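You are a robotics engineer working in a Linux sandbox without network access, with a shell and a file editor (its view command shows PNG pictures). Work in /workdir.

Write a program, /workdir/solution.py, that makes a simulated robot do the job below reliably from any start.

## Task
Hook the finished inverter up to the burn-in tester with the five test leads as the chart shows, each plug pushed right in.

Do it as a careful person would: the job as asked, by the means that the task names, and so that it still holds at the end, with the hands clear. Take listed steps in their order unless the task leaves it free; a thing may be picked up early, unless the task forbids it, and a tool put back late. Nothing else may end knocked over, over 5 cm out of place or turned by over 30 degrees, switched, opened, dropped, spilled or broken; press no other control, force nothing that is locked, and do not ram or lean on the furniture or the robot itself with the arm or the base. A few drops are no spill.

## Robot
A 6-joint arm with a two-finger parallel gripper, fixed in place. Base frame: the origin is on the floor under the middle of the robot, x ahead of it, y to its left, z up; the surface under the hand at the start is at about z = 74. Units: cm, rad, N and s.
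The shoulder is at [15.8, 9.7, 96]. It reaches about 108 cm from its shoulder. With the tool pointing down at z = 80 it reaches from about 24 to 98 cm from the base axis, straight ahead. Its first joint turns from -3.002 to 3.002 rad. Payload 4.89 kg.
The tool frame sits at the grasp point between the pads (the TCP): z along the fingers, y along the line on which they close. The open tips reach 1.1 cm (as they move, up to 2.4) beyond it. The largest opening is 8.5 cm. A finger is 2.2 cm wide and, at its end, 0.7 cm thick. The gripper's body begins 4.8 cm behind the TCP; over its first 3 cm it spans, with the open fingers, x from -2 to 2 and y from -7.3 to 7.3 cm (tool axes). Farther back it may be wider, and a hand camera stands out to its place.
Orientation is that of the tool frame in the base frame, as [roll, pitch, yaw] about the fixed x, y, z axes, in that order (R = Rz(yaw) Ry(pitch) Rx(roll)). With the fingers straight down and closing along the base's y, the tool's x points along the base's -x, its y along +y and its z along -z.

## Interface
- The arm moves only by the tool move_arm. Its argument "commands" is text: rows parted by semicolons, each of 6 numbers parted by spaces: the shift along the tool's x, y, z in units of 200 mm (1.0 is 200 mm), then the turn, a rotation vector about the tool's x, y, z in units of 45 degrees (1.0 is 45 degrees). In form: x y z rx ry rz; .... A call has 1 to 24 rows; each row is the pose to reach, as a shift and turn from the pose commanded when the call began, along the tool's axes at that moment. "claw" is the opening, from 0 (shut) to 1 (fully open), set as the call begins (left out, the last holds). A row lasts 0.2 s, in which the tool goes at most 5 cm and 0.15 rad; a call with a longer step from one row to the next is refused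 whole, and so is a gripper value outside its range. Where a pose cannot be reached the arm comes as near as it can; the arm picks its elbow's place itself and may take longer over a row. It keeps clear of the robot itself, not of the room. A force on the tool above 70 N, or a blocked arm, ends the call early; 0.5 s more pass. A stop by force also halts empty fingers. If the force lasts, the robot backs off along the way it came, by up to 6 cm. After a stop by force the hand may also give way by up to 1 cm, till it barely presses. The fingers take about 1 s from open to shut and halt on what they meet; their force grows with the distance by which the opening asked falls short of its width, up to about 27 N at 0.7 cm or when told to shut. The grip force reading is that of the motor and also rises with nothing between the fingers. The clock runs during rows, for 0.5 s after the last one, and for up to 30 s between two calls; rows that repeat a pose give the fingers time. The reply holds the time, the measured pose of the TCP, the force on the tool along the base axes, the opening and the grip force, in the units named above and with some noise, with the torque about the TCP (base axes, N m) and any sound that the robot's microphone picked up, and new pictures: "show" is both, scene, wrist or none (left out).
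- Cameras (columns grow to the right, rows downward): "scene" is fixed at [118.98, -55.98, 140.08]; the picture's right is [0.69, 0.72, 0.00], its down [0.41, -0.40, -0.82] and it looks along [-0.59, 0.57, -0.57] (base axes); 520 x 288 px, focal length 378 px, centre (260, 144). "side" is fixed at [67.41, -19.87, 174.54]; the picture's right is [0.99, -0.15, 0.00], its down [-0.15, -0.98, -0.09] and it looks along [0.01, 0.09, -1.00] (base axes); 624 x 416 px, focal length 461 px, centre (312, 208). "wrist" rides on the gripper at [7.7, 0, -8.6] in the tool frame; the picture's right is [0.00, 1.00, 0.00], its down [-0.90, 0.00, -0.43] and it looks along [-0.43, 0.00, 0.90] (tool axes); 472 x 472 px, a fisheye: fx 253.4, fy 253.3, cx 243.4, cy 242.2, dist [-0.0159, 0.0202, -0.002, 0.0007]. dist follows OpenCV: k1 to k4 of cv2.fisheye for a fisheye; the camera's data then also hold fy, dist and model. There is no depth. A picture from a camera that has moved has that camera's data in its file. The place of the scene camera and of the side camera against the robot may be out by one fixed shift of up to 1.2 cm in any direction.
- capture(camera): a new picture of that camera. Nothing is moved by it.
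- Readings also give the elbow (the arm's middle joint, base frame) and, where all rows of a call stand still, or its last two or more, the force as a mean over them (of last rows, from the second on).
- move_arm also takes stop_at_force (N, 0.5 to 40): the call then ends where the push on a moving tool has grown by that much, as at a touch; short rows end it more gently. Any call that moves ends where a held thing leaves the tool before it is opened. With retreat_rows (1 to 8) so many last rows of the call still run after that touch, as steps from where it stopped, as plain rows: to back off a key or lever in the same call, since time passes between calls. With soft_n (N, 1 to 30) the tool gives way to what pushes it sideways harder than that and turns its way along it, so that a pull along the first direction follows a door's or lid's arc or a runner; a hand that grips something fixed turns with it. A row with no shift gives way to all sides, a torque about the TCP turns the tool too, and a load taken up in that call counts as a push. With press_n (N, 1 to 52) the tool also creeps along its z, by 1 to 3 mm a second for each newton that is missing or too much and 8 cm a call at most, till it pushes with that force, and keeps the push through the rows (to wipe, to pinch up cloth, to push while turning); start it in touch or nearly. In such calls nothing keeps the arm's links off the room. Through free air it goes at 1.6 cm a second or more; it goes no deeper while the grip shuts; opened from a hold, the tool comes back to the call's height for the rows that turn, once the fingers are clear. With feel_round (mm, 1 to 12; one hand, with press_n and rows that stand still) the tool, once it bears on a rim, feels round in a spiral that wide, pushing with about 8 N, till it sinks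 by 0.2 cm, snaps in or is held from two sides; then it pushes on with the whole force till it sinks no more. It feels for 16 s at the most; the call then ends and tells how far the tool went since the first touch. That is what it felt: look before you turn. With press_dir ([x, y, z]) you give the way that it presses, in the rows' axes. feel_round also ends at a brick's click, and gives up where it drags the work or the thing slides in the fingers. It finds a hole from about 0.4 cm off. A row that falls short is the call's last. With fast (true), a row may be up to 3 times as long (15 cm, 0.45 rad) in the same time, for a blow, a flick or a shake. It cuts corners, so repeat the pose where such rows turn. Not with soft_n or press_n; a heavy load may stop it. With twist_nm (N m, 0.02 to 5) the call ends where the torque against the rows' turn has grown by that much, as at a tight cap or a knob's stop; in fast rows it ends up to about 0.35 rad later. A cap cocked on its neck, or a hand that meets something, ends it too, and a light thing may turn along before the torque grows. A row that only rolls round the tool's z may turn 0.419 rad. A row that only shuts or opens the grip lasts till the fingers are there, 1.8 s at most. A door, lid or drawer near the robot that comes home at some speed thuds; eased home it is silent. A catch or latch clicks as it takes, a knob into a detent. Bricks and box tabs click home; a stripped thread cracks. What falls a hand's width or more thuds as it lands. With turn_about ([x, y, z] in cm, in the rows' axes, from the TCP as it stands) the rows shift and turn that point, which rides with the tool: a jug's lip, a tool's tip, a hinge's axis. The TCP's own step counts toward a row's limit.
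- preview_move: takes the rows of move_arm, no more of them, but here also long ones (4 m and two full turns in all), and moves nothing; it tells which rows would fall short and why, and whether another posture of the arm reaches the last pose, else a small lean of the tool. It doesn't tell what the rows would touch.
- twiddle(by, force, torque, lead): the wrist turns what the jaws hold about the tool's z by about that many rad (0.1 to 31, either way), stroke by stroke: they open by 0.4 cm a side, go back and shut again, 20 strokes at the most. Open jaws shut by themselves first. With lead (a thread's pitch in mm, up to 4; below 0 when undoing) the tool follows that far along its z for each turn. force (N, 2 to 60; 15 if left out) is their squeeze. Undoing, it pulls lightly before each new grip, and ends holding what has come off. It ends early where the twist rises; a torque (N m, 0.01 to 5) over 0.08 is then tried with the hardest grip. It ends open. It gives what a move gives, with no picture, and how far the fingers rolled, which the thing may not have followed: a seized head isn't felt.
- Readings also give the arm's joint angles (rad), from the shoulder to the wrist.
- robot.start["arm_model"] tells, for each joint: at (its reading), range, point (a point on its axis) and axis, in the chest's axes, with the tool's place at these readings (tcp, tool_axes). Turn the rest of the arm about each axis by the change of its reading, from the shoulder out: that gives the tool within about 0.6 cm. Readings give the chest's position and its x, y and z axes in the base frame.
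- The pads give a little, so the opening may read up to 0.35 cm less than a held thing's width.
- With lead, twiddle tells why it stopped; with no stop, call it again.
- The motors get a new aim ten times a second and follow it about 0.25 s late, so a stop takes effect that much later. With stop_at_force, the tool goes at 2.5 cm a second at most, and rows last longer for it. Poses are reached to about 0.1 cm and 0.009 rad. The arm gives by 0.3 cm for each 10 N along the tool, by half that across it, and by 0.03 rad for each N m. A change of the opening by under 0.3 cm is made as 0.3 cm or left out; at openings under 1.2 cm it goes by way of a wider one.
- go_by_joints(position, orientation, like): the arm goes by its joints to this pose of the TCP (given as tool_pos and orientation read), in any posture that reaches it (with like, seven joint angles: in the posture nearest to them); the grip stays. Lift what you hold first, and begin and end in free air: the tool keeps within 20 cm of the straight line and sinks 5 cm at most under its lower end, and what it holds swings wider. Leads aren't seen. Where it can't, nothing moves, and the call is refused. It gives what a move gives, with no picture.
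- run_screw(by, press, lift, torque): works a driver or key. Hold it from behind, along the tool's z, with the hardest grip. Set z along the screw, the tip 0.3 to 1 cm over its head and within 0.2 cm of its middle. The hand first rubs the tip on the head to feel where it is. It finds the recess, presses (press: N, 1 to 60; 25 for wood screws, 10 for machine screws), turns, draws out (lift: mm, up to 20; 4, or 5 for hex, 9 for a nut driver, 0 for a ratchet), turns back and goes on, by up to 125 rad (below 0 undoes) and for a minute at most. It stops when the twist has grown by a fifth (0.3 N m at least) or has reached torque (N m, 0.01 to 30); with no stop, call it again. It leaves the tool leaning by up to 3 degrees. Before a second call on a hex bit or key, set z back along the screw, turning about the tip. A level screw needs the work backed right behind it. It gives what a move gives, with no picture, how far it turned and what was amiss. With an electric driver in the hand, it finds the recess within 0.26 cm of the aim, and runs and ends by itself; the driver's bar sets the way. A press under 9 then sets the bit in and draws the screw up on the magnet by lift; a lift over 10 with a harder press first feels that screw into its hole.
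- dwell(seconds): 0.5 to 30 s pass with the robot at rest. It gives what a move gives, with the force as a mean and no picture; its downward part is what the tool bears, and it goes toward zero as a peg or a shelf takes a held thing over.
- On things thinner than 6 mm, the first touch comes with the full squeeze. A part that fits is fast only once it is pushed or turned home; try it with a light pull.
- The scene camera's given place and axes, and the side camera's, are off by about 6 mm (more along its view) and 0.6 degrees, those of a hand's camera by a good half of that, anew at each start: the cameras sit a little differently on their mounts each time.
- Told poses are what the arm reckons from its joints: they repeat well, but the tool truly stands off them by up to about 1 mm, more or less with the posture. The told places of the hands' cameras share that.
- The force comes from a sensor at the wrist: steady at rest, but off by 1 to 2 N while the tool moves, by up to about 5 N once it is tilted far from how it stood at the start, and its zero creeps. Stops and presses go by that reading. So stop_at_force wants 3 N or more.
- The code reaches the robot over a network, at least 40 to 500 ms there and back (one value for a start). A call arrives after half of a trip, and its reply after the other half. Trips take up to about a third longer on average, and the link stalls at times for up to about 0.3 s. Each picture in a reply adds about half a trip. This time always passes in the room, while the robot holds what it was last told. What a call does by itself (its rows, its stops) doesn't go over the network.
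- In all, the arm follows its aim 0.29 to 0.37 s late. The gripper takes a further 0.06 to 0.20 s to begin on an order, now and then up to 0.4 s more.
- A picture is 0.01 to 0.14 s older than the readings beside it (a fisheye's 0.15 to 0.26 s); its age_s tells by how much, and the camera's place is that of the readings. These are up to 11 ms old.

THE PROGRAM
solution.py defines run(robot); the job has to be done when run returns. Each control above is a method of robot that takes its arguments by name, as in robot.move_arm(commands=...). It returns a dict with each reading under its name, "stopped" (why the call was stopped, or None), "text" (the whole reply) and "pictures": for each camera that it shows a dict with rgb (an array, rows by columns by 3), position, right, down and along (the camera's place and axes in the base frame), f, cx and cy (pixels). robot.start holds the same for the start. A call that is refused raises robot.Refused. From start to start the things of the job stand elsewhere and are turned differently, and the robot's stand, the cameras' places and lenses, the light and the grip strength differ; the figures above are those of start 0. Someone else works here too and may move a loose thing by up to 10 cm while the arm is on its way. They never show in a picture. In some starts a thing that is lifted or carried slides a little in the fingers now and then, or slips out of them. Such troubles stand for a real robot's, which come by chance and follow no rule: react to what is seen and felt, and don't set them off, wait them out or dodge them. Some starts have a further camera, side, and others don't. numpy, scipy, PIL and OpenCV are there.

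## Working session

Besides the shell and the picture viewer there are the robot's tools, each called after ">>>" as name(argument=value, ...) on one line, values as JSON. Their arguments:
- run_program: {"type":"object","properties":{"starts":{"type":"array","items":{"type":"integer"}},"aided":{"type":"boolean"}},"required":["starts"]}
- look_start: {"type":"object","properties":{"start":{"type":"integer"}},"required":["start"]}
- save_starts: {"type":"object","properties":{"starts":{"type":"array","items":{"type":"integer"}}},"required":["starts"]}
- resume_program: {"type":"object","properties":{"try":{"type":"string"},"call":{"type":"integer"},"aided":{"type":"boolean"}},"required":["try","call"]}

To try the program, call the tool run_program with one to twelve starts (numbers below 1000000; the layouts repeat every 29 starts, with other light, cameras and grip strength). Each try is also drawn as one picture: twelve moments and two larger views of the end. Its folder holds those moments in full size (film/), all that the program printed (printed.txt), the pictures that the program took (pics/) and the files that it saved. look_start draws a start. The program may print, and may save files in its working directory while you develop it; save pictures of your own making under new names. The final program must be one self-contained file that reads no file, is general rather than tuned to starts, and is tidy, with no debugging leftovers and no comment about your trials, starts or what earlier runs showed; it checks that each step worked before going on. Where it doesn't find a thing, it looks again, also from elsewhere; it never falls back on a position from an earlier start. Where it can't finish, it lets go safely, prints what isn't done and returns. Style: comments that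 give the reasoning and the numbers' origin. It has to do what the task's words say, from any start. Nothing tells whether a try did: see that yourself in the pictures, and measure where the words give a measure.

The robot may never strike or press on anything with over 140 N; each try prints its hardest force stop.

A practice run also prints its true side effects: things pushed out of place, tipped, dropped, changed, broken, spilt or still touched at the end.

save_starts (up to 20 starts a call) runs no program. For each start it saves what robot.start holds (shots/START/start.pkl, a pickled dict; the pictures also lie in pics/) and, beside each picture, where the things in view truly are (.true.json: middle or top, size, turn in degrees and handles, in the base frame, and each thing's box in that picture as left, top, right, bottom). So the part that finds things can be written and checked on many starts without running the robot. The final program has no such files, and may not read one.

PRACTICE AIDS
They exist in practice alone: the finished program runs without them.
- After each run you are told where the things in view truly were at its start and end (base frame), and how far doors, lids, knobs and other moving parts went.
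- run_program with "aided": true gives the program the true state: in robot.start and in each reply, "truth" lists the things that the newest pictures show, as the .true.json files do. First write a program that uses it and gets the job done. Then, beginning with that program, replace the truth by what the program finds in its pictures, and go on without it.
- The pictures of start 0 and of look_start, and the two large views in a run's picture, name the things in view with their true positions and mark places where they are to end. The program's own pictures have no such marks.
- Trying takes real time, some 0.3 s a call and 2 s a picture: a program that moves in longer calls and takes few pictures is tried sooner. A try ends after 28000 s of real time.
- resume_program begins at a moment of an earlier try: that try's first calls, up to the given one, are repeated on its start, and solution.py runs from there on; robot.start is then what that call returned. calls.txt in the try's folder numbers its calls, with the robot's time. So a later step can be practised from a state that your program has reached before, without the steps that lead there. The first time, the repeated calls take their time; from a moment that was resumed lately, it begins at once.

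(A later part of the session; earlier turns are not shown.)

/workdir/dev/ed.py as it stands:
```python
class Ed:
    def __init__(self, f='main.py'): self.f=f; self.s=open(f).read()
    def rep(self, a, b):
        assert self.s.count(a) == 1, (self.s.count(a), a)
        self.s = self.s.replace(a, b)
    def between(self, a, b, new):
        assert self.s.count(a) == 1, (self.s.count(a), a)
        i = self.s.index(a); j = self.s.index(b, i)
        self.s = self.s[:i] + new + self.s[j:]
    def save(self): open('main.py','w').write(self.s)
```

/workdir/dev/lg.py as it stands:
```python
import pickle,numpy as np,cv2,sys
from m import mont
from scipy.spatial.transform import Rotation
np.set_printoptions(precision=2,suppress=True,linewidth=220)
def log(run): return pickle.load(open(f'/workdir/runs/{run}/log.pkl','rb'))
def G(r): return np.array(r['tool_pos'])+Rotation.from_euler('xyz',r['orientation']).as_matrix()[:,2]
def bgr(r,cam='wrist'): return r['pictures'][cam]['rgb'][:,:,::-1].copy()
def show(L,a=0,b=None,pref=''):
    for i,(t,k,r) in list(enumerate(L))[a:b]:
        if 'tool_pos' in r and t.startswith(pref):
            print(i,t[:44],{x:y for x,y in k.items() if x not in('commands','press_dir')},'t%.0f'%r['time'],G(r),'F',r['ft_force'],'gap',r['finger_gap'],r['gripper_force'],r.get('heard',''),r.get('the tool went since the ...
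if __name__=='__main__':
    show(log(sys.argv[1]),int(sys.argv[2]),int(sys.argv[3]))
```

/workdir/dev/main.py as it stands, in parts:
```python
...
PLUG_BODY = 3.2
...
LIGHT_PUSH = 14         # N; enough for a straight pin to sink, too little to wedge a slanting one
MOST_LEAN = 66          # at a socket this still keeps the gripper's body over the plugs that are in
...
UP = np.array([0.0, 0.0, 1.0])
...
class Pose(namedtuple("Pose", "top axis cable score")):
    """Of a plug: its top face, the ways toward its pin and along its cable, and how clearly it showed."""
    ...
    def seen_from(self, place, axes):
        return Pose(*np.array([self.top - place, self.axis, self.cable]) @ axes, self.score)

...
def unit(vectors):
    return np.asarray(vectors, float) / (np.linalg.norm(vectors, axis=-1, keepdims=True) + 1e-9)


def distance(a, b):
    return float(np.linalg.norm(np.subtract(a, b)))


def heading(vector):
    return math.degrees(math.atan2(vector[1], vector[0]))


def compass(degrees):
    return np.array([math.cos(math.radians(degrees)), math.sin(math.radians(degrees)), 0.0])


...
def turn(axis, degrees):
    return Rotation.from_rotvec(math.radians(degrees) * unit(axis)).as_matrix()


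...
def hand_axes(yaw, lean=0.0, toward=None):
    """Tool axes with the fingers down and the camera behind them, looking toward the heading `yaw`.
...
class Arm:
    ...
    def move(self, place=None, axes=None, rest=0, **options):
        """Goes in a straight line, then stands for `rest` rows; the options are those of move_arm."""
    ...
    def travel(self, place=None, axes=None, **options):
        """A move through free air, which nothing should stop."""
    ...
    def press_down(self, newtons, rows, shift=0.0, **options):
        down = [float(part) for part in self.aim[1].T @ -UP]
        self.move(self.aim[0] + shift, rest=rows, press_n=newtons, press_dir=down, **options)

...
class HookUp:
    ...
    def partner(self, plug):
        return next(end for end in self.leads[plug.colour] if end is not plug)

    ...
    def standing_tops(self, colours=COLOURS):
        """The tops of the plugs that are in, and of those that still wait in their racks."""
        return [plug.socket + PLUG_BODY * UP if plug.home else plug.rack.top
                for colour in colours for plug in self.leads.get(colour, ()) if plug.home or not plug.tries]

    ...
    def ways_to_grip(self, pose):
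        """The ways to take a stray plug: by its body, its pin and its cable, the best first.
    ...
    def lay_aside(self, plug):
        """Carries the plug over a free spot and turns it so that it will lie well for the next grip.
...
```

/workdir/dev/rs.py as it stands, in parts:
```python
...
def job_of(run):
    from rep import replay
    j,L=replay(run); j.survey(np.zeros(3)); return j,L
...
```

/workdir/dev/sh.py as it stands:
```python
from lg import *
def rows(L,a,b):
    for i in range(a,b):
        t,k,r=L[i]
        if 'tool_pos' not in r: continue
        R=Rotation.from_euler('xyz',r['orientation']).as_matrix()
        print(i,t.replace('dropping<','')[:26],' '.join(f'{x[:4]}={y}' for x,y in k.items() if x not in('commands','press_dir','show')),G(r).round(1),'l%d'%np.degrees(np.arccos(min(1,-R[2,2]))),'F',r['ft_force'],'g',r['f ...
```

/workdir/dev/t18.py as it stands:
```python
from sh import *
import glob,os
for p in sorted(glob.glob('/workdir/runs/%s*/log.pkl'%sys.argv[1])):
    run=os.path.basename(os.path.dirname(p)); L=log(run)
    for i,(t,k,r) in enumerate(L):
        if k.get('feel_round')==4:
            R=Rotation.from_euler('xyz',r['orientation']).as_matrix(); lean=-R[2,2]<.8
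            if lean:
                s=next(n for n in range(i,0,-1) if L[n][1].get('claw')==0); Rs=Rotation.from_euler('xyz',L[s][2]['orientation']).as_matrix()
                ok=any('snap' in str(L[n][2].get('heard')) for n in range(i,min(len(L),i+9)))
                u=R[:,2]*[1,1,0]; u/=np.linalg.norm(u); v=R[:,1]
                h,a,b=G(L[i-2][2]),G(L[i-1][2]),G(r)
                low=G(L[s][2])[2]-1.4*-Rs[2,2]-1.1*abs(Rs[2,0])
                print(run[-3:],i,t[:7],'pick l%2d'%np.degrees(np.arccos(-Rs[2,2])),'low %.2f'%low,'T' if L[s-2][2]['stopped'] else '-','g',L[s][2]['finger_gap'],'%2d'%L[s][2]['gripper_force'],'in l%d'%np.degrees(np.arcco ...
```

>>> run_program(starts=[215,220,227,228,312,313], aided=true)

```text
start 215: the program ran to its end; ended at 777 s after 361 calls; force stops 0; side effects: none; picture: runs/031_start215/film.png
truly, at the start (base frame, cm): red test lead middle [74.0, -19.7, 75.1]; red plug middle [53.5, -19.8, 76.9], turned 0.0 degrees; red plug middle [94.5, -19.8, 76.9], turned 180.0 degrees; black test lead middle [74.0, -16.9, 75.0]; black plug middle [50.9, -17.1, 76.9], turned 0.0 degrees; black plug middle [97.1, -17.1, 76.9], turned 180.0 degrees; brown test lead middle [74.0, -14.3, 75.1]; brown plug middle [53.5, -14.4, 76.9], turned 0.0 degrees; brown plug middle [94.5, -14.4, 76.9], turned 180.0 degrees; blue test lead middle [74.0, -11.5, 75.0]; blue plug middle [50.9, -11.7, 76.9], turned 0.0 degrees; blue plug middle [97.1, -11.7, 76.9], turned -180.0 degrees; green test lead middle [74.0, -8.9, 75.1]; green plug middle [53.5, -9.0, 76.9], turned 0.0 degrees; green plug middle [94.5, -9.0, 76.9], turned 180.0 degrees; finished inverter middle [60.5, 1.6, 76.6], turned 0.0 degrees
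truly, at the end (base frame, cm): red test lead middle [67.3, -5.8, 77.3]; red plug middle [52.9, -1.4, 79.9], turned -35.0 degrees; red plug middle [79.5, 4.8, 79.9], turned -144.0 degrees; black test lead middle [71.8, -7.5, 77.6]; black plug middle [57.1, -1.4, 79.9], turned -64.0 degrees; black plug middle [84.8, 4.8, 79.9], turned -139.0 degrees; brown test lead middle [73.9, -8.3, 77.6]; brown plug middle [61.3, -1.4, 79.9], turned -69.0 degrees; brown plug middle [90.2, -1.4, 79.9], turned -173.0 degrees; blue test lead middle [72.8, -11.3, 77.1]; blue plug middle [65.5, -1.4, 79.9], turned -75.0 degrees; blue plug middle [84.8, -1.4, 79.9], turned -159.0 degrees; green test lead middle [74.3, -10.2, 76.4]; green plug middle [69.7, -1.4, 79.9], turned -78.0 degrees; green plug middle [79.5, -1.4, 79.9], turned -103.0 degrees; finished inverter middle [60.5, 1.6, 76.6], turned 0.0 degrees
FORCED SLIDE 0.2 cm -7 deg
The blue lead's plug for the tester: the pin did not find the hole.
 found [75.4 10.  80.2] tilt 75 pin -174 sc 0.62 err [-0.07  0.04  0.11] z 80.0 tilt 75
The blue lead's plug for the tester: the pin did not find the hole.
The blue lead's plug for the tester: it was not found.
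 found [91.  -1.6 76.2] tilt 90 pin 0 sc 0.46 err [-0.07 -0.15  0.18] z 76.2 tilt 92
The blue lead's plug for the tester: it is held awkwardly and is first laid on its box.
 found [76.   8.6 79.9] tilt 90 pin 22 sc 0.62 err [-0.05  0.    0.23] z 79.8 tilt 90
 HOME 5
The brown lead's plug for the tester: FORCED DROP.
 found [87.4 -1.1 77.5] tilt 13 pin -33 sc 0.23 err [ 0.06 -0.02  0.24] z 76.5 tilt 10
The brown lead's plug for the tester: it is held awkwardly and is first laid on its box.
 found [84.4  8.3 79.8] tilt 90 pin -28 sc 0.56 err [ 0.02 -0.04  0.11] z 79.8 tilt 90
 HOME 3
The black lead's plug for the tester: the arm was stopped on its way: stopped in row 3: the held thing left the tool; the commanded pose is now the measured one.
 found [ 92.3 -12.   77.5] tilt 2 pin -18 sc 0.47 err [ 0.07  0.03 -0.11] z 76.9 tilt 0
 HOME 2
FORCED SLIDE 1.1 cm 16 deg
The red lead's plug for the inverter: it has slid in the fingers.
 found [52.1  6.7 79.8] tilt 90 pin -145 sc 0.55 err [ 0.06 -0.04  0.12] z 79.8 tilt 90
 HOME 2
ALL RECOVERED

start 220: the program ran to its end; ended at 1021 s after 493 calls; force stops 0; side effects: none; picture: runs/031_start220/film.png
truly, at the start (base frame, cm): red test lead middle [79.0, -14.7, 75.1]; red plug middle [58.5, -14.8, 76.9], turned 0.0 degrees; red plug middle [99.5, -14.8, 76.9], turned 180.0 degrees; black test lead middle [79.0, -11.9, 75.0]; black plug middle [55.9, -12.1, 76.9], turned 0.0 degrees; black plug middle [102.1, -12.1, 76.9], turned 180.0 degrees; brown test lead middle [79.0, -9.3, 75.1]; brown plug middle [58.5, -9.4, 76.9], turned 0.0 degrees; brown plug middle [99.5, -9.4, 76.9], turned 180.0 degrees; blue test lead middle [79.0, -6.5, 75.0]; blue plug middle [55.9, -6.7, 76.9], turned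 0.0 degrees; blue plug middle [102.1, -6.7, 76.9], turned -180.0 degrees; green test lead middle [79.0, -3.9, 75.1]; green plug middle [58.5, -4.0, 76.9], turned 0.0 degrees; green plug middle [99.5, -4.0, 76.9], turned 180.0 degrees
truly, at the end (base frame, cm): red test lead middle [74.3, -3.1, 77.7]; red plug middle [58.5, -14.7, 76.9], turned 34.0 degrees; red plug middle [84.7, 10.3, 80.2], turned 158.0 degrees; black test lead middle [77.2, 4.1, 79.5]; black plug middle [62.1, 3.6, 79.9], turned -50.0 degrees; black plug middle [90.0, 10.2, 79.9], turned -33.0 degrees; brown test lead middle [79.0, -2.9, 78.0]; brown plug middle [66.3, 3.6, 79.9], turned -70.0 degrees; brown plug middle [95.3, 3.8, 80.0], turned 169.0 degrees; blue test lead middle [79.6, -2.1, 78.2]; blue plug middle [70.5, 3.6, 79.9], turned -75.0 degrees; blue plug middle [89.9, 4.0, 79.9], turned 91.0 degrees; green test lead middle [78.3, -4.8, 76.5]; green plug middle [74.7, 3.6, 79.9], turned -77.0 degrees; green plug middle [84.6, 4.1, 79.9], turned -102.0 degrees; burn-in tester middle [92.6, 6.9, 76.6], turned -2.0 degrees
The blue lead's plug for the tester: it does not sit in its socket.
 found [80.   2.4 80.6] tilt 55 pin -75 sc 0.15 err [-0.2  -1.65 -0.35] z 80.4 tilt 104
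The blue lead's plug for the tester: it is held awkwardly and is first laid on its box.
 found [77.9  8.8 79.8] tilt 90 pin 129 sc 0.26 err [ 0.01  0.02 -0.01] z 79.8 tilt 90
The blue lead's plug for the tester: it gave way in the fingers.
 found [80.6  6.  80.7] tilt 61 pin 42 sc 0.21 err [-0.05  0.01  0.02] z 80.3 tilt 66
 HOME 4
The brown lead's plug for the tester: FORCED DROP.
 found [86.1 -2.1 75. ] tilt 118 pin -64 sc 0.31 err [-0.1   0.12 -0.02] z 75.5 tilt 112
The brown lead's plug for the tester: the fingers could not get hold of it.
 found [86.  -2.  74.6] tilt 90 pin -65 sc 0.37 err [-0.05  0.02  0.05] z 74.6 tilt 90
The brown lead's plug for the tester: it is held awkwardly and is first laid on its box.
 found [85.4  8.2 79.9] tilt 90 pin -46 sc 0.57 err [-0.05  0.05  0.16] z 79.8 tilt 90
 HOME 4
FORCED SLIDE 0.9 cm -8 deg
The black lead's plug for the tester: it has slid in the fingers.
 found [76.9 11.1 80.2] tilt 68 pin 121 sc 0.62 err [ 0.    0.07 -0.1 ] z 80.0 tilt 75
 HOME 2
The black lead's plug for the inverter: it does not sit in its socket.
 found [52.5  3.6 81.9] tilt 11 pin 1 sc 0.22 err [ 0.45  0.02 -0.01] z 81.0 tilt 2
 HOME 2
FORCED SLIDE 0.4 cm -9 deg
The red lead's plug for the tester: the pin did not find the hole.
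 found [56.  10.6 81.5] tilt 46 pin 20 sc 0.29 err [0.04 0.06 0.  ] z 80.9 tilt 48
 HOME 2
ALL RECOVERED

start 227: the program ran to its end; ended at 552 s after 240 calls; force stops 0; side effects: none; picture: runs/031_start227/film.png
truly, at the start (base frame, cm): red test lead middle [74.0, -4.7, 75.1]; red plug middle [53.5, -4.8, 76.9], turned 0.0 degrees; red plug middle [94.5, -4.8, 76.9], turned 180.0 degrees; black test lead middle [74.0, -2.0, 75.0]; black plug middle [50.9, -2.1, 76.9], turned 0.0 degrees; black plug middle [97.1, -2.1, 76.9], turned 180.0 degrees; brown test lead middle [74.0, 0.7, 75.1]; brown plug middle [53.5, 0.6, 76.9], turned 0.0 degrees; brown plug middle [94.5, 0.6, 76.9], turned 180.0 degrees; blue test lead middle [74.0, 3.4, 75.0]; blue plug middle [50.9, 3.3, 76.9], turned 0.0 degrees; blue plug middle [97.1, 3.3, 76.9], turned 180.0 degrees; green test lead middle [74.0, 6.1, 75.1]; green plug middle [53.5, 6.0, 76.9], turned 0.0 degrees; green plug middle [94.5, 6.0, 76.9], turned 180.0 degrees
truly, at the end (base frame, cm): red test lead middle [67.1, 9.1, 77.4]; red plug middle [52.9, 13.6, 79.9], turned -35.0 degrees; red plug middle [79.5, 19.8, 79.9], turned -143.0 degrees; black test lead middle [71.2, 7.2, 77.6]; black plug middle [57.1, 13.6, 79.9], turned -67.0 degrees; black plug middle [84.8, 19.8, 79.9], turned -141.0 degrees; brown test lead middle [75.5, 6.0, 76.9]; brown plug middle [61.3, 13.6, 80.0], turned -70.0 degrees; brown plug middle [90.2, 13.6, 79.9], turned -114.0 degrees; blue test lead middle [71.5, 4.3, 76.8]; blue plug middle [65.5, 13.6, 79.9], turned -93.0 degrees; blue plug middle [84.8, 13.6, 79.9], turned -99.0 degrees; green test lead middle [74.3, 4.8, 76.3]; green plug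 middle [69.7, 13.6, 79.9], turned -78.0 degrees; green plug middle [79.5, 13.6, 79.9], turned -107.0 degrees; finished inverter middle [60.5, 16.6, 76.6], turned 0.0 degrees
The green lead's plug for the inverter: FORCED DROP.
 found [48.8 -3.9 77.7] tilt 7 pin 13 sc 0.24 err [0.29 0.14 0.07] z 76.9 tilt 0
 HOME 2
FORCED SLIDE 0.5 cm -17 deg
The blue lead's plug for the inverter: the pin did not find the hole.
 found [57.6 11.  79.9] tilt 90 pin 12 sc 0.56 err [0.04 0.12 0.27] z 79.8 tilt 90
 HOME 2
FORCED SLIDE 0.2 cm 14 deg
The red lead's plug for the inverter: the pin did not find the hole.
 found [52.3  7.5 79.9] tilt 90 pin -146 sc 0.63 err [0.05 0.14 0.26] z 79.8 tilt 90
 HOME 2
ALL RECOVERED

start 228: the program ran to its end; ended at 962 s after 412 calls; force stops 0; side effects: none; picture: runs/031_start228/film.png
truly, at the start (base frame, cm): red test lead middle [79.0, -9.7, 75.1]; red plug middle [58.5, -9.8, 76.9], turned 0.0 degrees; red plug middle [99.5, -9.8, 76.9], turned 180.0 degrees; black test lead middle [79.0, -7.0, 75.0]; black plug middle [55.9, -7.1, 76.9], turned 0.0 degrees; black plug middle [102.1, -7.1, 76.9], turned 180.0 degrees; brown test lead middle [79.0, -4.3, 75.1]; brown plug middle [58.5, -4.4, 76.9], turned 0.0 degrees; brown plug middle [99.5, -4.4, 76.9], turned 180.0 degrees; blue test lead middle [79.0, -1.6, 75.0]; blue plug middle [55.9, -1.7, 76.9], turned 0.0 degrees; blue plug middle [102.1, -1.7, 76.9], turned 180.0 degrees; green test lead middle [79.0, 1.1, 75.1]; green plug middle [58.5, 1.0, 76.9], turned 0.0 degrees; green plug middle [99.5, 1.0, 76.9], turned 180.0 degrees; finished inverter middle [65.5, 11.6, 76.6], turned 0.0 degrees
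truly, at the end (base frame, cm): red test lead middle [79.0, -9.7, 75.1]; red plug middle [58.5, -9.8, 76.9], turned 0.0 degrees; red plug middle [99.5, -9.8, 76.9], turned 180.0 degrees; black test lead middle [77.0, 4.6, 78.6]; black plug middle [62.1, 8.6, 79.9], turned -48.0 degrees; black plug middle [87.7, 13.5, 79.8], turned 36.0 degrees; brown test lead middle [80.6, 0.9, 76.9]; brown plug middle [66.3, 8.6, 79.9], turned -71.0 degrees; brown plug middle [95.2, 8.6, 79.9], turned -114.0 degrees; blue test lead middle [78.6, -1.4, 76.7]; blue plug middle [70.5, 8.6, 79.9], turned -38.0 degrees; blue plug middle [89.8, 8.6, 79.9], turned -110.0 degrees; green test lead middle [81.4, 1.8, 77.2]; green plug middle [74.7, 8.6, 79.9], turned -70.0 degrees; green plug middle [84.5, 8.6, 79.9], turned -163.0 degrees; burn-in tester middle [92.5, 11.6, 76.6], turned 0.0 degrees
FORCED SLIDE 1.1 cm -16 deg
The green lead's plug for the tester: it has slid in the fingers.
 found [79.3  8.3 79.8] tilt 90 pin -1 sc 0.56 err [0.04 0.03 0.03] z 79.8 tilt 90
 HOME 2
The blue lead's plug for the inverter: FORCED DROP.
 found [46.7 -2.5 76.9] tilt 90 pin -98 sc 0.54 err [0.05 0.08 0.1 ] z 76.8 tilt 90
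The blue lead's plug for the inverter: it is held awkwardly and is first laid on its box.
 found [58.6  8.4 79.9] tilt 90 pin -155 sc 0.59 err [0.06 0.03 0.07] z 79.8 tilt 90
 HOME 3
FORCED SLIDE 0.5 cm -12 deg
The black lead's plug for the tester: the pin did not find the hole.
 found [76.7 11.2 80. ] tilt 90 pin 160 sc 0.53 err [-0.03  0.02  0.08] z 79.9 tilt 86
The black lead's plug for the tester: it is held awkwardly and is first laid on its box.
 found [77.2  9.8 80.3] tilt 68 pin 127 sc 0.38 err [ 0.03  0.03 -0.08] z 80.0 tilt 75
The black lead's plug for the tester: the pin did not find the hole.
 found [76.5  8.4 79.4] tilt 90 pin 34 sc 0.42 err [ 0.27  0.19 -0.66] z 80.0 tilt 76
The black lead's plug for the tester: it is held awkwardly and is first laid on its box.
 found [78.3  7.3 80. ] tilt 80 pin 66 sc 0.24 err [ 0.02  0.02 -0.02] z 79.9 tilt 81
The black lead's plug for the tester: the arm was stopped on its way: stopped in row 2: the held thing left the tool; the commanded pose is now the measured one.
 found [79.4  9.6 79.7] tilt 57 pin 53 sc 0.14 err [ 0.88  2.4  -0.69] z 79.9 tilt 79
The black lead's plug for the tester: it is held awkwardly and is first laid on its box.
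 found [78.7  6.1 79.9] tilt 90 pin -101 sc 0.10 err [-0.61 -1.62 -0.11] z 80.0 tilt 75
The black lead's plug for the tester: it is held awkwardly and is first laid on its box.
GAVE UP

start 312: the program ran to its end; ended at 714 s after 344 calls; force stops 0; side effects: none; picture: runs/031_start312/film.png
truly, at the start (base frame, cm): red test lead middle [74.0, 0.3, 75.1]; red plug middle [53.5, 0.2, 76.9], turned 0.0 degrees; red plug middle [94.5, 0.2, 76.9], turned 180.0 degrees; black test lead middle [74.0, 3.1, 75.0]; black plug middle [50.9, 2.9, 76.9], turned 0.0 degrees; black plug middle [97.1, 2.9, 76.9], turned 180.0 degrees; brown test lead middle [74.0, 5.7, 75.1]; brown plug middle [53.5, 5.6, 76.9], turned 0.0 degrees; brown plug middle [94.5, 5.6, 76.9], turned 180.0 degrees; blue test lead middle [74.0, 8.5, 75.0]; blue plug middle [50.9, 8.3, 76.9], turned 0.0 degrees; blue plug middle [97.1, 8.3, 76.9], turned -180.0 degrees; green test lead middle [74.0, 11.1, 75.1]; green plug middle [53.5, 11.0, 76.9], turned 0.0 degrees; green plug middle [94.5, 11.0, 76.9], turned 180.0 degrees; finished inverter middle [60.5, 21.6, 76.6], turned 0.0 degrees
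truly, at the end (base frame, cm): red test lead middle [74.0, 0.3, 75.1]; red plug middle [53.5, 0.2, 76.9], turned 0.0 degrees; red plug middle [94.5, 0.2, 76.9], turned 180.0 degrees; black test lead middle [74.0, 3.0, 75.0]; black plug middle [50.9, 2.9, 76.9], turned 1.0 degrees; black plug middle [97.1, 2.9, 76.9], turned 180.0 degrees; brown test lead middle [76.5, 11.5, 77.1]; brown plug middle [61.3, 18.6, 79.9], turned -15.0 degrees; brown plug middle [90.2, 18.6, 79.9], turned -129.0 degrees; blue test lead middle [75.6, 8.6, 77.1]; blue plug middle [65.5, 18.6, 79.9], turned -21.0 degrees; blue plug middle [84.8, 18.6, 79.9], turned -107.0 degrees; green test lead middle [72.5, 16.9, 79.4]; green plug middle [69.7, 18.6, 79.9], turned -8.0 degrees; green plug middle [79.5, 18.6, 79.9], turned -88.0 degrees; burn-in tester middle [87.5, 21.6, 76.6], turned 0.0 degrees
The green lead's plug for the inverter: FORCED DROP.
 found [48.9 -6.6 78. ] tilt 48 pin 95 sc 0.38 err [ 0.11 -0.11 -0.01] z 77.5 tilt 56
The green lead's plug for the inverter: it is held awkwardly and is first laid on its box.
 found [60.1 10.3 80.1] tilt 90 pin -6 sc 0.50 err [0.07 0.12 0.27] z 79.9 tilt 82
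The green lead's plug for the inverter: it is held awkwardly and is first laid on its box.
 found [58.3  8.3 80.1] tilt 90 pin 2 sc 0.54 err [0.08 0.07 0.07] z 80.1 tilt 98
The green lead's plug for the inverter: it gave way in the fingers.
 found [59.4  6.7 80.4] tilt 67 pin -23 sc 0.57 err [0.01 0.08 0.02] z 80.1 tilt 72
The green lead's plug for the inverter: it does not sit in its socket.
 found [63.4  2.4 80.2] tilt 69 pin 161 sc 0.48 err [ 0.09  0.05 -0.01] z 80.0 tilt 75
 HOME 6
The blue lead's plug for the inverter: it is not in its rack.
 found [57.7 11.9 79.8] tilt 90 pin -133 sc 0.58 err [0.06 0.09 0.11] z 79.8 tilt 90
The blue lead's plug for the inverter: it is held awkwardly and is first laid on its box.
 found [58.3  8.4 79.9] tilt 90 pin -154 sc 0.60 err [0.15 0.11 0.18] z 79.8 tilt 90
 HOME 3
The blue lead's plug for the tester: the arm was stopped on its way: stopped in row 2: the held thing left the tool; the commanded pose is now the measured one.
 found [92.3 -6.6 77.9] tilt 2 pin -73 sc 0.34 err [0.02 0.01 0.22] z 76.9 tilt 3
 HOME 2
FORCED SLIDE 0.3 cm -15 deg
The brown lead's plug for the inverter: the pin did not find the hole.
 found [61.  10.8 79.9] tilt 90 pin -166 sc 0.52 err [0.15 0.03 0.16] z 79.8 tilt 90
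 HOME 2
The black lead's plug for the tester: the arm was stopped on its way: stopped in row 2: the held thing left the tool; the commanded pose is now the measured one.
GAVE UP

start 313: the program ran to its end; ended at 467 s after 204 calls; force stops 1, the hardest at 70 N; side effects: none; picture: runs/031_start313/film.png
truly, at the start (base frame, cm): red test lead middle [79.0, -14.7, 75.1]; red plug middle [58.5, -14.8, 76.9], turned 0.0 degrees; red plug middle [99.5, -14.8, 76.9], turned 180.0 degrees; black test lead middle [79.0, -12.0, 75.0]; black plug middle [55.9, -12.1, 76.9], turned 0.0 degrees; black plug middle [102.1, -12.1, 76.9], turned 180.0 degrees; brown test lead middle [79.0, -9.3, 75.1]; brown plug middle [58.5, -9.4, 76.9], turned 0.0 degrees; brown plug middle [99.5, -9.4, 76.9], turned 180.0 degrees; blue test lead middle [79.0, -6.6, 75.0]; blue plug middle [55.9, -6.7, 76.9], turned 0.0 degrees; blue plug middle [102.1, -6.7, 76.9], turned 180.0 degrees; green test lead middle [79.0, -3.9, 75.1]; green plug middle [58.5, -4.0, 76.9], turned 0.0 degrees; green plug middle [99.5, -4.0, 76.9], turned 180.0 degrees; finished inverter middle [65.5, 6.6, 76.6], turned 0.0 degrees
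truly, at the end (base frame, cm): red test lead middle [79.0, -14.7, 75.1]; red plug middle [58.5, -14.8, 76.9], turned 0.0 degrees; red plug middle [99.5, -14.8, 76.9], turned 180.0 degrees; black test lead middle [79.0, -12.0, 75.0]; black plug middle [55.9, -12.1, 76.9], turned 0.0 degrees; black plug middle [102.1, -12.1, 76.9], turned -179.0 degrees; brown test lead middle [78.8, -3.2, 78.5]; brown plug middle [66.3, 3.6, 79.9], turned -70.0 degrees; brown plug middle [95.2, 3.6, 79.9], turned 177.0 degrees; blue test lead middle [77.0, -5.6, 76.5]; blue plug middle [70.5, 3.6, 79.9], turned -144.0 degrees; blue plug middle [89.8, 3.6, 79.9], turned -99.0 degrees; green test lead middle [81.0, -3.8, 77.3]; green plug middle [74.7, 3.6, 79.9], turned -70.0 degrees; green plug middle [84.5, 3.6, 79.9], turned -156.0 degrees; burn-in tester middle [92.5, 6.6, 76.6], turned 0.0 degrees
The green lead's plug for the tester: FORCED DROP.
 found [90.3 -2.  76.7] tilt 90 pin -88 sc 0.39 err [-0.06  0.11 -0.04] z 76.8 tilt 90
The green lead's plug for the tester: it is held awkwardly and is first laid on its box.
 found [77.2  8.4 79.9] tilt 90 pin 10 sc 0.56 err [-0.15 -0.03  0.12] z 79.8 tilt 90
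 HOME 3
FORCED SLIDE 0.7 cm -7 deg
The blue lead's plug for the inverter: it has slid in the fingers.
 found [56.7 10.  79.9] tilt 90 pin -1 sc 0.63 err [-0.08  0.02  0.15] z 79.8 tilt 90
 HOME 2
FORCED SLIDE 1.2 cm -14 deg
The brown lead's plug for the tester: it has slid in the fingers.
 found [84.1  7.2 79.8] tilt 90 pin -35 sc 0.56 err [-0.09  0.1  -0.  ] z 79.8 tilt 90
 HOME 2
ALL RECOVERED
```

```bash
cd /workdir/dev; python t18.py 031; cat rs.py; python - <<'E'
from sh import *
import glob,os
for p in sorted(glob.glob('/workdir/runs/031*/log.pkl')):
    run=os.path.basename(os.path.dirname(p)); L=log(run); out=[]
    for i,(t,k,r) in enumerate(L):
        if 'rock_in' in t and k.get('press_n'):
            R=Rotation.from_euler('xyz',r['orientation']).as_matrix()
            out.append('%d:%s l%d %.2f>%.2f'%(i,t[:7],np.degrees(np.arccos(-R[2,2])),G(L[i-1][2])[2],G(r)[2]))
    print(run[-3:],' | '.join(out))
E
```

```text
215 95 blue T  pick l26 low 79.46 - g 1.23 34 in l48 x84 touch -0.01 du 0.50 dv -0.01 dz 0.73 17s - --
215 161 blue T  pick l26 low 79.24 T g 1.29 35 in l66 x84 touch 0.58 du -0.17 dv 0.02 dz 0.80  5s S OK
215 241 brown T pick l25 low 79.23 T g 1.29 34 in l66 x90 touch 0.65 du -0.02 dv 0.08 dz 0.81  4s S --
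215 354 red I p pick l25 low 79.27 T g 1.29 34 in l66 x52 touch 0.22 du -0.03 dv 0.10 dz 1.39  5s S OK
220 127 blue T  pick l25 low 79.57 T g 1.29 31 in l63 x89 touch -0.18 du 0.35 dv 0.24 dz 0.35  8s S --
220 150 blue T  pick l 0 low 79.95 - g 1.29 30 in l61 x89 touch 0.55 du -0.05 dv 0.03 dz 0.03  5s S --
220 287 brown T pick l26 low 79.23 T g 1.26 30 in l66 x95 touch 0.52 du -0.17 dv -0.04 dz 0.81  4s S OK
220 334 black T pick l12 low 79.61 - g 1.29 30 in l58 x89 touch 0.12 du -0.12 dv -0.06 dz 1.34  5s S OK
220 484 red T p pick l 0 low 80.81 - g 1.29 30 in l48 x84 touch 0.51 du -0.27 dv -0.12 dz 0.73  9s S --
227 104 blue I  pick l26 low 79.22 - g 1.28 26 in l64 x66 touch 0.25 du -0.45 dv -0.14 dz 1.46 12s S OK
227 234 red I p pick l25 low 79.26 T g 1.28 26 in l66 x52 touch 0.05 du -0.15 dv 0.35 dz 1.01 13s S OK
228 63 green T pick l25 low 79.30 T g 1.29 33 in l66 x84 touch 0.64 du -0.09 dv 0.03 dz 0.75  3s S OK
228 123 blue I  pick l25 low 79.28 T g 1.29 33 in l66 x70 touch 0.69 du -0.06 dv 0.01 dz 1.08  4s S OK
228 242 black T pick l12 low 79.62 - g 1.29 33 in l55 x89 touch -0.11 du -0.40 dv 0.14 dz 0.28 17s - --
312 106 green I pick l25 low 79.80 T g 1.15 33 in l64 x70 touch 0.23 du -0.01 dv 0.18 dz 0.29  2s S --
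312 128 green I pick l13 low 79.77 - g 1.29 32 in l55 x70 touch 0.05 du 0.40 dv -0.03 dz 0.60  6s S --
312 180 green I pick l25 low 79.61 - g 1.29 33 in l44 x69 touch 0.64 du -0.26 dv 0.12 dz 0.67  8s S OK
312 234 blue I  pick l26 low 79.31 T g 1.29 32 in l67 x65 touch 0.53 du -0.14 dv 0.01 dz 0.71  3s S OK
312 318 brown I pick l26 low 79.31 T g 1.29 33 in l68 x60 touch -0.15 du -0.15 dv 0.04 dz 1.98  6s S OK
313 80 green T pick l25 low 79.21 T g 1.29 29 in l65 x84 touch -0.01 du -0.45 dv -0.10 dz 1.53 12s S OK
313 122 blue I  pick l26 low 79.21 T g 1.29 28 in l70 x70 touch 0.54 du -0.13 dv -0.02 dz 0.89  6s S OK
313 195 brown T pick l26 low 79.16 T g 1.29 28 in l65 x95 touch 0.61 du -0.09 dv 0.02 dz 0.89  3s S OK
from lg import *
import main
from main import *
def job_of(run):
    from rep import replay
    j,L=replay(run); j.survey(np.zeros(3)); return j,L
def scans(L):
    out=[]; i=0
    while i<len(L):
        if 'look<look_at<views_round<scan' in L[i][0]:
            out.append(i); i+=6
        else: i+=1
    return out
def views(j,L,a,n): return [View(L[i][2]['pictures']['wrist'],j.mount).without_gripper() for i in range(a,a+n)]
215 
220 154:blue T  l62 82.52>82.51 | 158:blue T  l54 82.71>82.71 | 162:blue T  l69 82.43>82.41 | 166:blue T  l46 82.69>82.69 | 413:red T p l19 82.69>82.68 | 417:red T p l27 82.56>82.54 | 421:red T p l13 82.74>82.74 | 425:red T p l34 83.22>83.21 | 429:red T p l5 82.69>82.67 | 437:red T p l20 82.70>82.69 | 441:red T p l27 82.32>82.09 | 445:red T p l13 82.78>82.78 | 449:red T p l34 82.75>82.75 | 453:red T p l6 82.74>82.74
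227 
228 
312 132:green I l54 83.30>83.30 | 136:green I l47 83.33>83.33 | 140:green I l61 83.04>83.04 | 144:green I l40 83.25>83.25 | 151:green I l68 84.53>83.67
313 
```

```bash
cd /workdir/dev; python - <<'E'
from sh import *
import glob,os,collections
C=collections.Counter()
for p in sorted(glob.glob('/workdir/runs/0[13]*/log.pkl')):
    run=os.path.basename(os.path.dirname(p))
    if run[:3] not in ('017','018','019','031'): continue
    for t,k,r in log(run):
        if k.get('feel_round'): C[(r['stopped'] or 'None').split(':',1)[-1][:150]]+=1
for k,v in C.items(): print(v,k)
L=log('031_start220'); rows(L,403,416); print(L[409][2]['text']); rows(L,430,446)
E
```

```text
295  it sank and bears again, or is held from two sides; the commanded pose is now the measured one
52 None
11  the held thing left the tool; the commanded pose is now the measured one
403 red T shutting<draw_out<dr  [ 99.3 -15.   78.5] l28 F [0.3, 1.0, -0.9] g 3.0 0.1  
404 red T shutting<draw_out<dr claw=0 [ 99.3 -14.9  78.5] l28 F [0.8, 4.2, -0.4] g 1.26 31.1  
405 red T draw_out<draw_out<co  [ 99.3 -15.   80.8] l28 F [0.0, 1.1, -0.4] g 1.26 30.9  
406 red T draw_out<draw_out<co  [94.4 -3.9 87.5] l28 F [0.1, 0.8, -0.7] g 1.26 31.0  
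407 red T look<hover<push_in<c  [84.4  9.8 87.4] l19 F [0.7, 0.4, -0.6] g 1.26 30.8  
408 red T push_in<connect<conn stop=5 [84.4  9.7 83.2] l19 F [-0.5, 0.9, 0.2] g 1.26 31.0  2: the force on the tool 
409 red T press_down<push_in<c pres=14 feel=4 [84.9 10.1 82.7] l20 F [0.2, 0.4, 1.1] g 1.26 30.5  10: it sank and bears aga
410 red T rock_in<push_in<conn  [84.9 10.1 84.1] l20 F [0.2, 0.1, -0.5] g 1.26 30.6  
411 red T rock_in<push_in<conn  [85.  10.1 84.1] l19 F [0.7, 1.0, -0.5] g 1.26 31.0  
412 red T rock_in<push_in<conn stop=5 [84.9 10.1 82.7] l19 F [0.5, 0.9, 0.9] g 1.26 30.8  1: the force on the tool 
413 red T press_down<rock_in<p pres=14 [84.9 10.1 82.7] l19 F [-2.4, 1.8, 13.3] g 1.26 31.1  
414 red T rock_in<push_in<conn  [84.9 10.1 82.7] l19 F [3.7, 0.8, -13.8] g 1.26 30.5  
415 red T rock_in<push_in<conn  [84.5  9.9 85. ] l27 F [0.7, 0.7, -0.9] g 1.26 31.0  
time: 857.0
tool_pos: [84.6, 9.87, 83.62]
orientation: [-3.141, 0.366, -2.525]
ft_force: [0.2, 0.4, 1.1]
mean force: [-0.63, 0.48, 7.49]
ft_torque: [0.01, -0.07, 0.04]
finger_gap: 1.26
gripper_force: 30.5
joint angles: [-0.12, 0.761, 0.0, 1.449, 2.485, 1.328, -0.703]
elbow: [35.19, -2.81, 126.8]
joints allow a turn about the tool's z of: [3.665, -2.269]
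the tool went since the first touch: [0.44, 0.3, -0.53]
chest position: [0.0, -0.0, 96.0]
chest axes: [[1.0, 0.0, 0.0], [0.0, 1.0, 0.0], [0.0, 0.0, 1.0]]
stopped in row 10: it sank and bears again, or is held from two sides; the commanded pose is now the measured one
430 red T rise_to<push_in<conn  [85.7 10.6 86.8] l5 F [-1.0, 0.4, -0.8] g 1.26 30.4  
431 red T look<hover<push_in<c  [84.5  9.8 87.4] l19 F [0.6, 0.4, -0.4] g 1.26 31.1  
432 red T push_in<connect<conn stop=5 [84.6 10.  83.3] l19 F [0.7, 0.4, 0.7] g 1.26 30.9  2: the force on the tool 
433 red T press_down<push_in<c pres=14 feel=8 [84.9 10.3 82.7] l20 F [-0.1, 0.8, -0.3] g 1.26 30.6  10: it sank and bears aga
434 red T rock_in<push_in<conn  [84.9 10.3 84.1] l20 F [0.0, 0.6, -0.5] g 1.26 30.8  
435 red T rock_in<push_in<conn  [85.  10.3 84.1] l19 F [-0.4, 0.9, -1.0] g 1.26 30.7  
436 red T rock_in<push_in<conn stop=5 [85.  10.4 82.7] l19 F [0.9, -0.3, 0.2] g 1.26 30.9  1: the force on the tool 
437 red T press_down<rock_in<p pres=14 [85.  10.3 82.7] l20 F [-2.4, 0.5, 14.4] g 1.26 31.1  
438 red T rock_in<push_in<conn  [85.  10.4 82.7] l19 F [1.3, -1.3, -16.3] g 1.26 30.7  
439 red T rock_in<push_in<conn  [84.6 10.  85. ] l27 F [0.8, 0.8, -1.4] g 1.26 31.0  
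440 red T rock_in<push_in<conn stop=5 [84.6 10.1 82.3] l27 F [1.0, 0.1, -6.5] g 1.26 31.1  1: the force on the tool 
441 red T press_down<rock_in<p pres=14 [84.6 10.1 82.1] l27 F [-4.9, 0.3, 14.2] g 1.26 31.0  
442 red T rock_in<push_in<conn  [84.6 10.1 82.1] l26 F [-0.6, -0.6, -14.6] g 1.26 31.3  
443 red T rock_in<push_in<conn  [85.2 10.6 84.8] l13 F [-0.2, 0.2, -0.7] g 1.26 31.0  
444 red T rock_in<push_in<conn stop=5 [85.3 10.7 82.8] l13 F [-0.6, 0.8, 0.6] g 1.26 30.7  1: the force on the tool 
445 red T press_down<rock_in<p pres=14 [85.3 10.7 82.8] l13 F [-1.6, 2.6, 12.4] g 1.26 30.7  
```

```bash
cd /workdir/dev; cat rep.py | head -30; cat > t19.py <<'E'
from rs import *
from sh import rows
for run,cases in (('031_start312',[((60.1,10.3,79.9),-6,(0,)),((57.7,11.9,79.85),-133,(0,))]),('031_start228',[((76.7,11.2,79.9),160,(0,))])):
    L=log(run)
    for i,(t,k,r) in enumerate(L):
        if t.split(' ')[-1].startswith('shut_on<pick_up'):
            R=Rotation.from_euler('xyz',r['orientation']).as_matrix()
            print(run[-3:],i,t[:8],G(r).round(1),'yaw %d lean %d'%(heading(-R[:,0]),np.degrees(np.arccos(-R[2,2]))),r['finger_gap'],L[i+2][0][8:20])
E
python t19.py
```

```text
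# replay the survey of a logged run offline
from main import *
from lg import log,bgr,mont
import main
def replay(run,first=0):
    L=log(run)
    pics=[r for t,k,r in L if 'survey' in t and 'wrist' in r.get('pictures',{}) and k][first:]
    class R:
        start=L[0][2]
        def capture(self,camera): return L[0][2]
    j=HookUp(R()); seq=iter(pics); j.seen=[]
    def look(*a,**k):
        j.seen.append(View(next(seq)['pictures']['wrist'],j.mount).without_gripper()); return j.seen[-1]
    j.look=look; j.arm.rise_to=lambda *a,**k: None
    return j,L
```

```bash
cd /workdir/dev; cat > t19.py <<'E'
from rs import *
for run,cases,homes in (('031_start312',[((60.1,10.3,80.1),-6)],[]),('031_start312',[((57.7,11.9,79.8),-133)],['green']),('031_start228',[((76.7,11.2,80.0),160)],['green','blue','brown'])):
    j,L=job_of(run)
    for c in homes:
        for p in j.leads[c]: p.home=True; p.tries=1
    for m,h in cases:
        m=np.array(m)+j.centre-[71,5.2,79.2]; ax=compass(h)
        for s in (1,-1):
            pose=Pose(m-1.6*ax,ax,s*np.cross(UP,ax),.5); print(run,m.round(1),h,s)
            for w in j.ways_to_grip(pose)[:4]: print('   ',w.drawbacks,'yaw %d lean %d'%(heading(-w.axes[:,0]),np.degrees(np.arccos(-w.axes[2,2]))),'held %.0f'%pose.seen_from(w.place,w.axes).lean,'depth %.1f'%((w.place+1.4*w.axes[:,2]-pose.top)@ax))
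E
python t19.py; python - <<'E'
import sys; sys.path.insert(0,'/workdir/dev')
from rs import *
for run in ('031_start312','031_start228'):
    L=log(run)
    for i,(t,k,r) in enumerate(L):
        if 'pick_up' in t and k.get('claw')==0:
            R=Rotation.from_euler('xyz',r['orientation']).as_matrix()
            print(run[-3:],i,t[:8],G(r).round(1),'yaw %d lean %d'%(heading(-R[:,0]),np.degrees(np.arccos(-R[2,2]))),r['finger_gap'],L[i+2][0][8:28])
E
```

```text
031_start312 [65.  25.3 80.2] -6 1
    (0, np.False_, False, False) yaw -5 lean 25 held -64 depth 0.9
    (0, np.False_, True, False) yaw -5 lean 0 held -90 depth 4.4
    (0, np.False_, True, False) yaw 83 lean 0 held -90 depth 2.3
    (0, np.False_, True, False) yaw 83 lean 0 held -90 depth 2.3
031_start312 [65.  25.3 80.2] -6 -1
    (0, np.False_, False, False) yaw -5 lean 25 held -64 depth 0.9
    (0, np.False_, True, False) yaw -5 lean 0 held -90 depth 4.4
    (0, np.False_, True, False) yaw 83 lean 0 held -90 depth 2.3
    (0, np.False_, True, False) yaw -95 lean 0 held -90 depth 2.3
031_start312 [62.6 26.9 79.9] -133 1
    (0, np.False_, True, False) yaw 46 lean 19 held 70 depth 0.9
    (0, np.False_, True, False) yaw 46 lean 0 held 90 depth 4.4
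    (0, np.False_, True, False) yaw -42 lean 0 held 90 depth 2.3
    (0, np.False_, True, False) yaw -42 lean 0 held 90 depth 2.3
031_start312 [62.6 26.9 79.9] -133 -1
    (0, np.False_, True, False) yaw 46 lean 19 held 70 depth 0.9
    (0, np.False_, True, False) yaw 46 lean 0 held 90 depth 4.4
    (0, np.False_, True, False) yaw -43 lean 0 held -90 depth 2.3
    (0, np.False_, True, False) yaw -43 lean 0 held -90 depth 2.3
031_start228 [86.6 16.1 80. ] 160 1
    (0, np.False_, True, False) yaw -19 lean 17 held 72 depth 0.9
    (0, np.False_, True, False) yaw -20 lean 0 held 90 depth 4.4
    (0, np.False_, True, False) yaw 69 lean 0 held 90 depth 2.3
    (0, np.False_, True, False) yaw 69 lean 0 held 90 depth 2.3
031_start228 [86.6 16.1 80. ] 160 -1
    (0, np.False_, True, False) yaw -19 lean 17 held 72 depth 0.9
    (0, np.False_, True, False) yaw -20 lean 0 held 90 depth 4.4
    (0, np.False_, True, False) yaw 69 lean 0 held 90 depth 2.3
    (0, np.False_, True, False) yaw 69 lean 0 held 90 depth 2.3
312 40 green I  [55.9  9.  77.9] yaw 0 lean 0 0.32 dropping<rise_to<lay
312 66 green I  [67.9 25.  80.7] yaw -6 lean 0 0.39 dropping<rise_to<lay
312 102 green I  [61.9 23.3 81.5] yaw 2 lean 25 1.15 dropping<look<hover<
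312 124 green I  [63.5 22.1 81.4] yaw -28 lean 13 1.29 dropping<look<hover<
312 175 green I  [69.4 17.  81.4] yaw 163 lean 25 1.29 dropping<dropping<lo
312 208 blue I s [63.6 27.7 81. ] yaw 46 lean 19 1.29 ropping<rise_to<lay_
312 230 blue I s [64.5 23.9 81.1] yaw -154 lean 26 1.29 ropping<look<hover<p
312 314 brown I  [67.2 26.2 81.1] yaw -158 lean 26 1.29 dropping<look<hover<
228 59 green T  [87.9 13.3 81. ] yaw -2 lean 25 1.29 dropping<look<hover<
228 97 blue I s [56.2 -0.2 77.7] yaw -98 lean 0 0.39 ropping<rise_to<lay_
228 119 blue I s [69.7 13.8 81. ] yaw -155 lean 25 1.29 ropping<look<hover<p
228 204 black T  [87.6 15.8 81. ] yaw -18 lean 17 1.29 dropping<rise_to<lay
228 237 black T  [87.7 14.1 81.2] yaw 131 lean 12 1.29 dropping<dropping<lo
228 288 black T  [86.  15.  81.1] yaw -51 lean 0 0.27 dropping<rise_to<lay
228 325 black T  [89.3 14.7 80.7] yaw 65 lean 0 0.39 let_go<connect_lead
228 359 black T  [89.  14.  80.7] yaw 46 lean 0 1.29 dropping<rise_to<lay
228 406 black T  [88.6 11.  81.1] yaw 89 lean 0 2.26 dropping<rise_to<lay
```

```bash
cd /workdir/dev; python - <<'E'
from ed import Ed
e=Ed()
e.between('''        pin = plug.socket - 0.5 * UP
''','''        return self.arm.snapped
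''','''        pin = plug.socket - 0.5 * UP
        lever = self.arm.axes.T @ (pin - self.arm.place)
        likely = heading((grip.axes.T @ grip.tip)[::-2]) - heading(lever[::-2])      # had it turned about the grip point
        for tilt in likely + np.array([0, -7, 7, -14, 14]):
            if self.arm.snapped or self.arm.held.lean - tilt < -MOST_LEAN - 7:
                continue
            axes = grip.axes @ turn([0, 1, 0], tilt)
            caught = pin - axes @ lever
            self.arm.travel(self.arm.place + 2.5 * UP, rest=2)
            self.arm.travel(caught + 2.0 * UP, axes, rest=1)
            self.arm.move(caught - 1.0 * UP, stop_at_force=5)
            touch = self.arm.place[2]
            self.arm.press_down(LIGHT_PUSH, 7)
            if self.arm.place[2] < max(touch, caught[2]) - 0.45:
                return True
''')
e.between('''        if -0.14 < best.axis[2] < 0.22:''','''        return best
''','''        # The dip is seen to some 8 degrees. A plug comes to rest flat, or at 15 on its rim and the tip of its pin.
        dip = -math.degrees(math.asin(best.axis[2]))
        if -13 < dip < 24:
            axis = unit(compass(heading(best.axis)) - (dip > 8) * math.tan(math.radians(15)) * UP)
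            return best._replace(top=best.middle - PLUG_BODY / 2 * axis, axis=axis)
''')
e.between('''        # It takes 4.5 cm for a plug and a finger''','''    def lay_aside(''','''        partner = self.partner(plug)
        anchor = partner.socket if partner.home else partner.rack.top
        # It takes 4.5 cm for a plug and a finger, or to tell the plug from a ring of its colour.
        shunned = self.standing_tops() + [place for box in self.boxes for place, colour in zip(box.places, box.colours)
                                          if colour == plug.colour]
        return min(spots, key=lambda spot: (distance(spot, anchor) > distance(plug.rack.top, partner.rack.top),
                                            any(distance(spot[:2], place[:2]) < 4.5 for place in shunned),
                                            3 * distance(spot, plug.socket) + distance(spot, partner.socket)))

''')
e.save()
E
python - <<'E'
import sys; sys.path.insert(0,'/workdir/dev')
from main import *
# a plug that has turned by 8 degrees about the grip point: the hand must undo it
R=hand_axes(30,20); tip=-3.8*UP; local=R.T@tip; lever=turn([0,1,0],8)@local
likely=heading(local[::-2])-heading(lever[::-2]); print(likely, R@turn([0,1,0],likely)@lever)
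E
sed -n '/def free_spot/,/def lay_aside/p' main.py
```

```text
-7.999999991999999 [-4.59496094e-10 -2.65290234e-10 -3.80000000e+00]
    def free_spot(self, plug):
        """A place on the bare strip behind the front rows: between two sockets, near the plug's own."""
        spots = [(a + b) / 2 + 4.7 * self.back for row in map(self.front_row, self.boxes) for a, b in zip(row, row[1:])
                 if min(distance((a + b) / 2, end) for end in row[[0, -1]]) > 2.4]      # else it may roll off
        partner = self.partner(plug)
        anchor = partner.socket if partner.home else partner.rack.top
        # It takes 4.5 cm for a plug and a finger, or to tell the plug from a ring of its colour.
        shunned = self.standing_tops() + [place for box in self.boxes for place, colour in zip(box.places, box.colours)
                                          if colour == plug.colour]
        return min(spots, key=lambda spot: (distance(spot, anchor) > distance(plug.rack.top, partner.rack.top),
                                            any(distance(spot[:2], place[:2]) < 4.5 for place in shunned),
                                            3 * distance(spot, plug.socket) + distance(spot, partner.socket)))

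    def lay_aside(self, plug):
```

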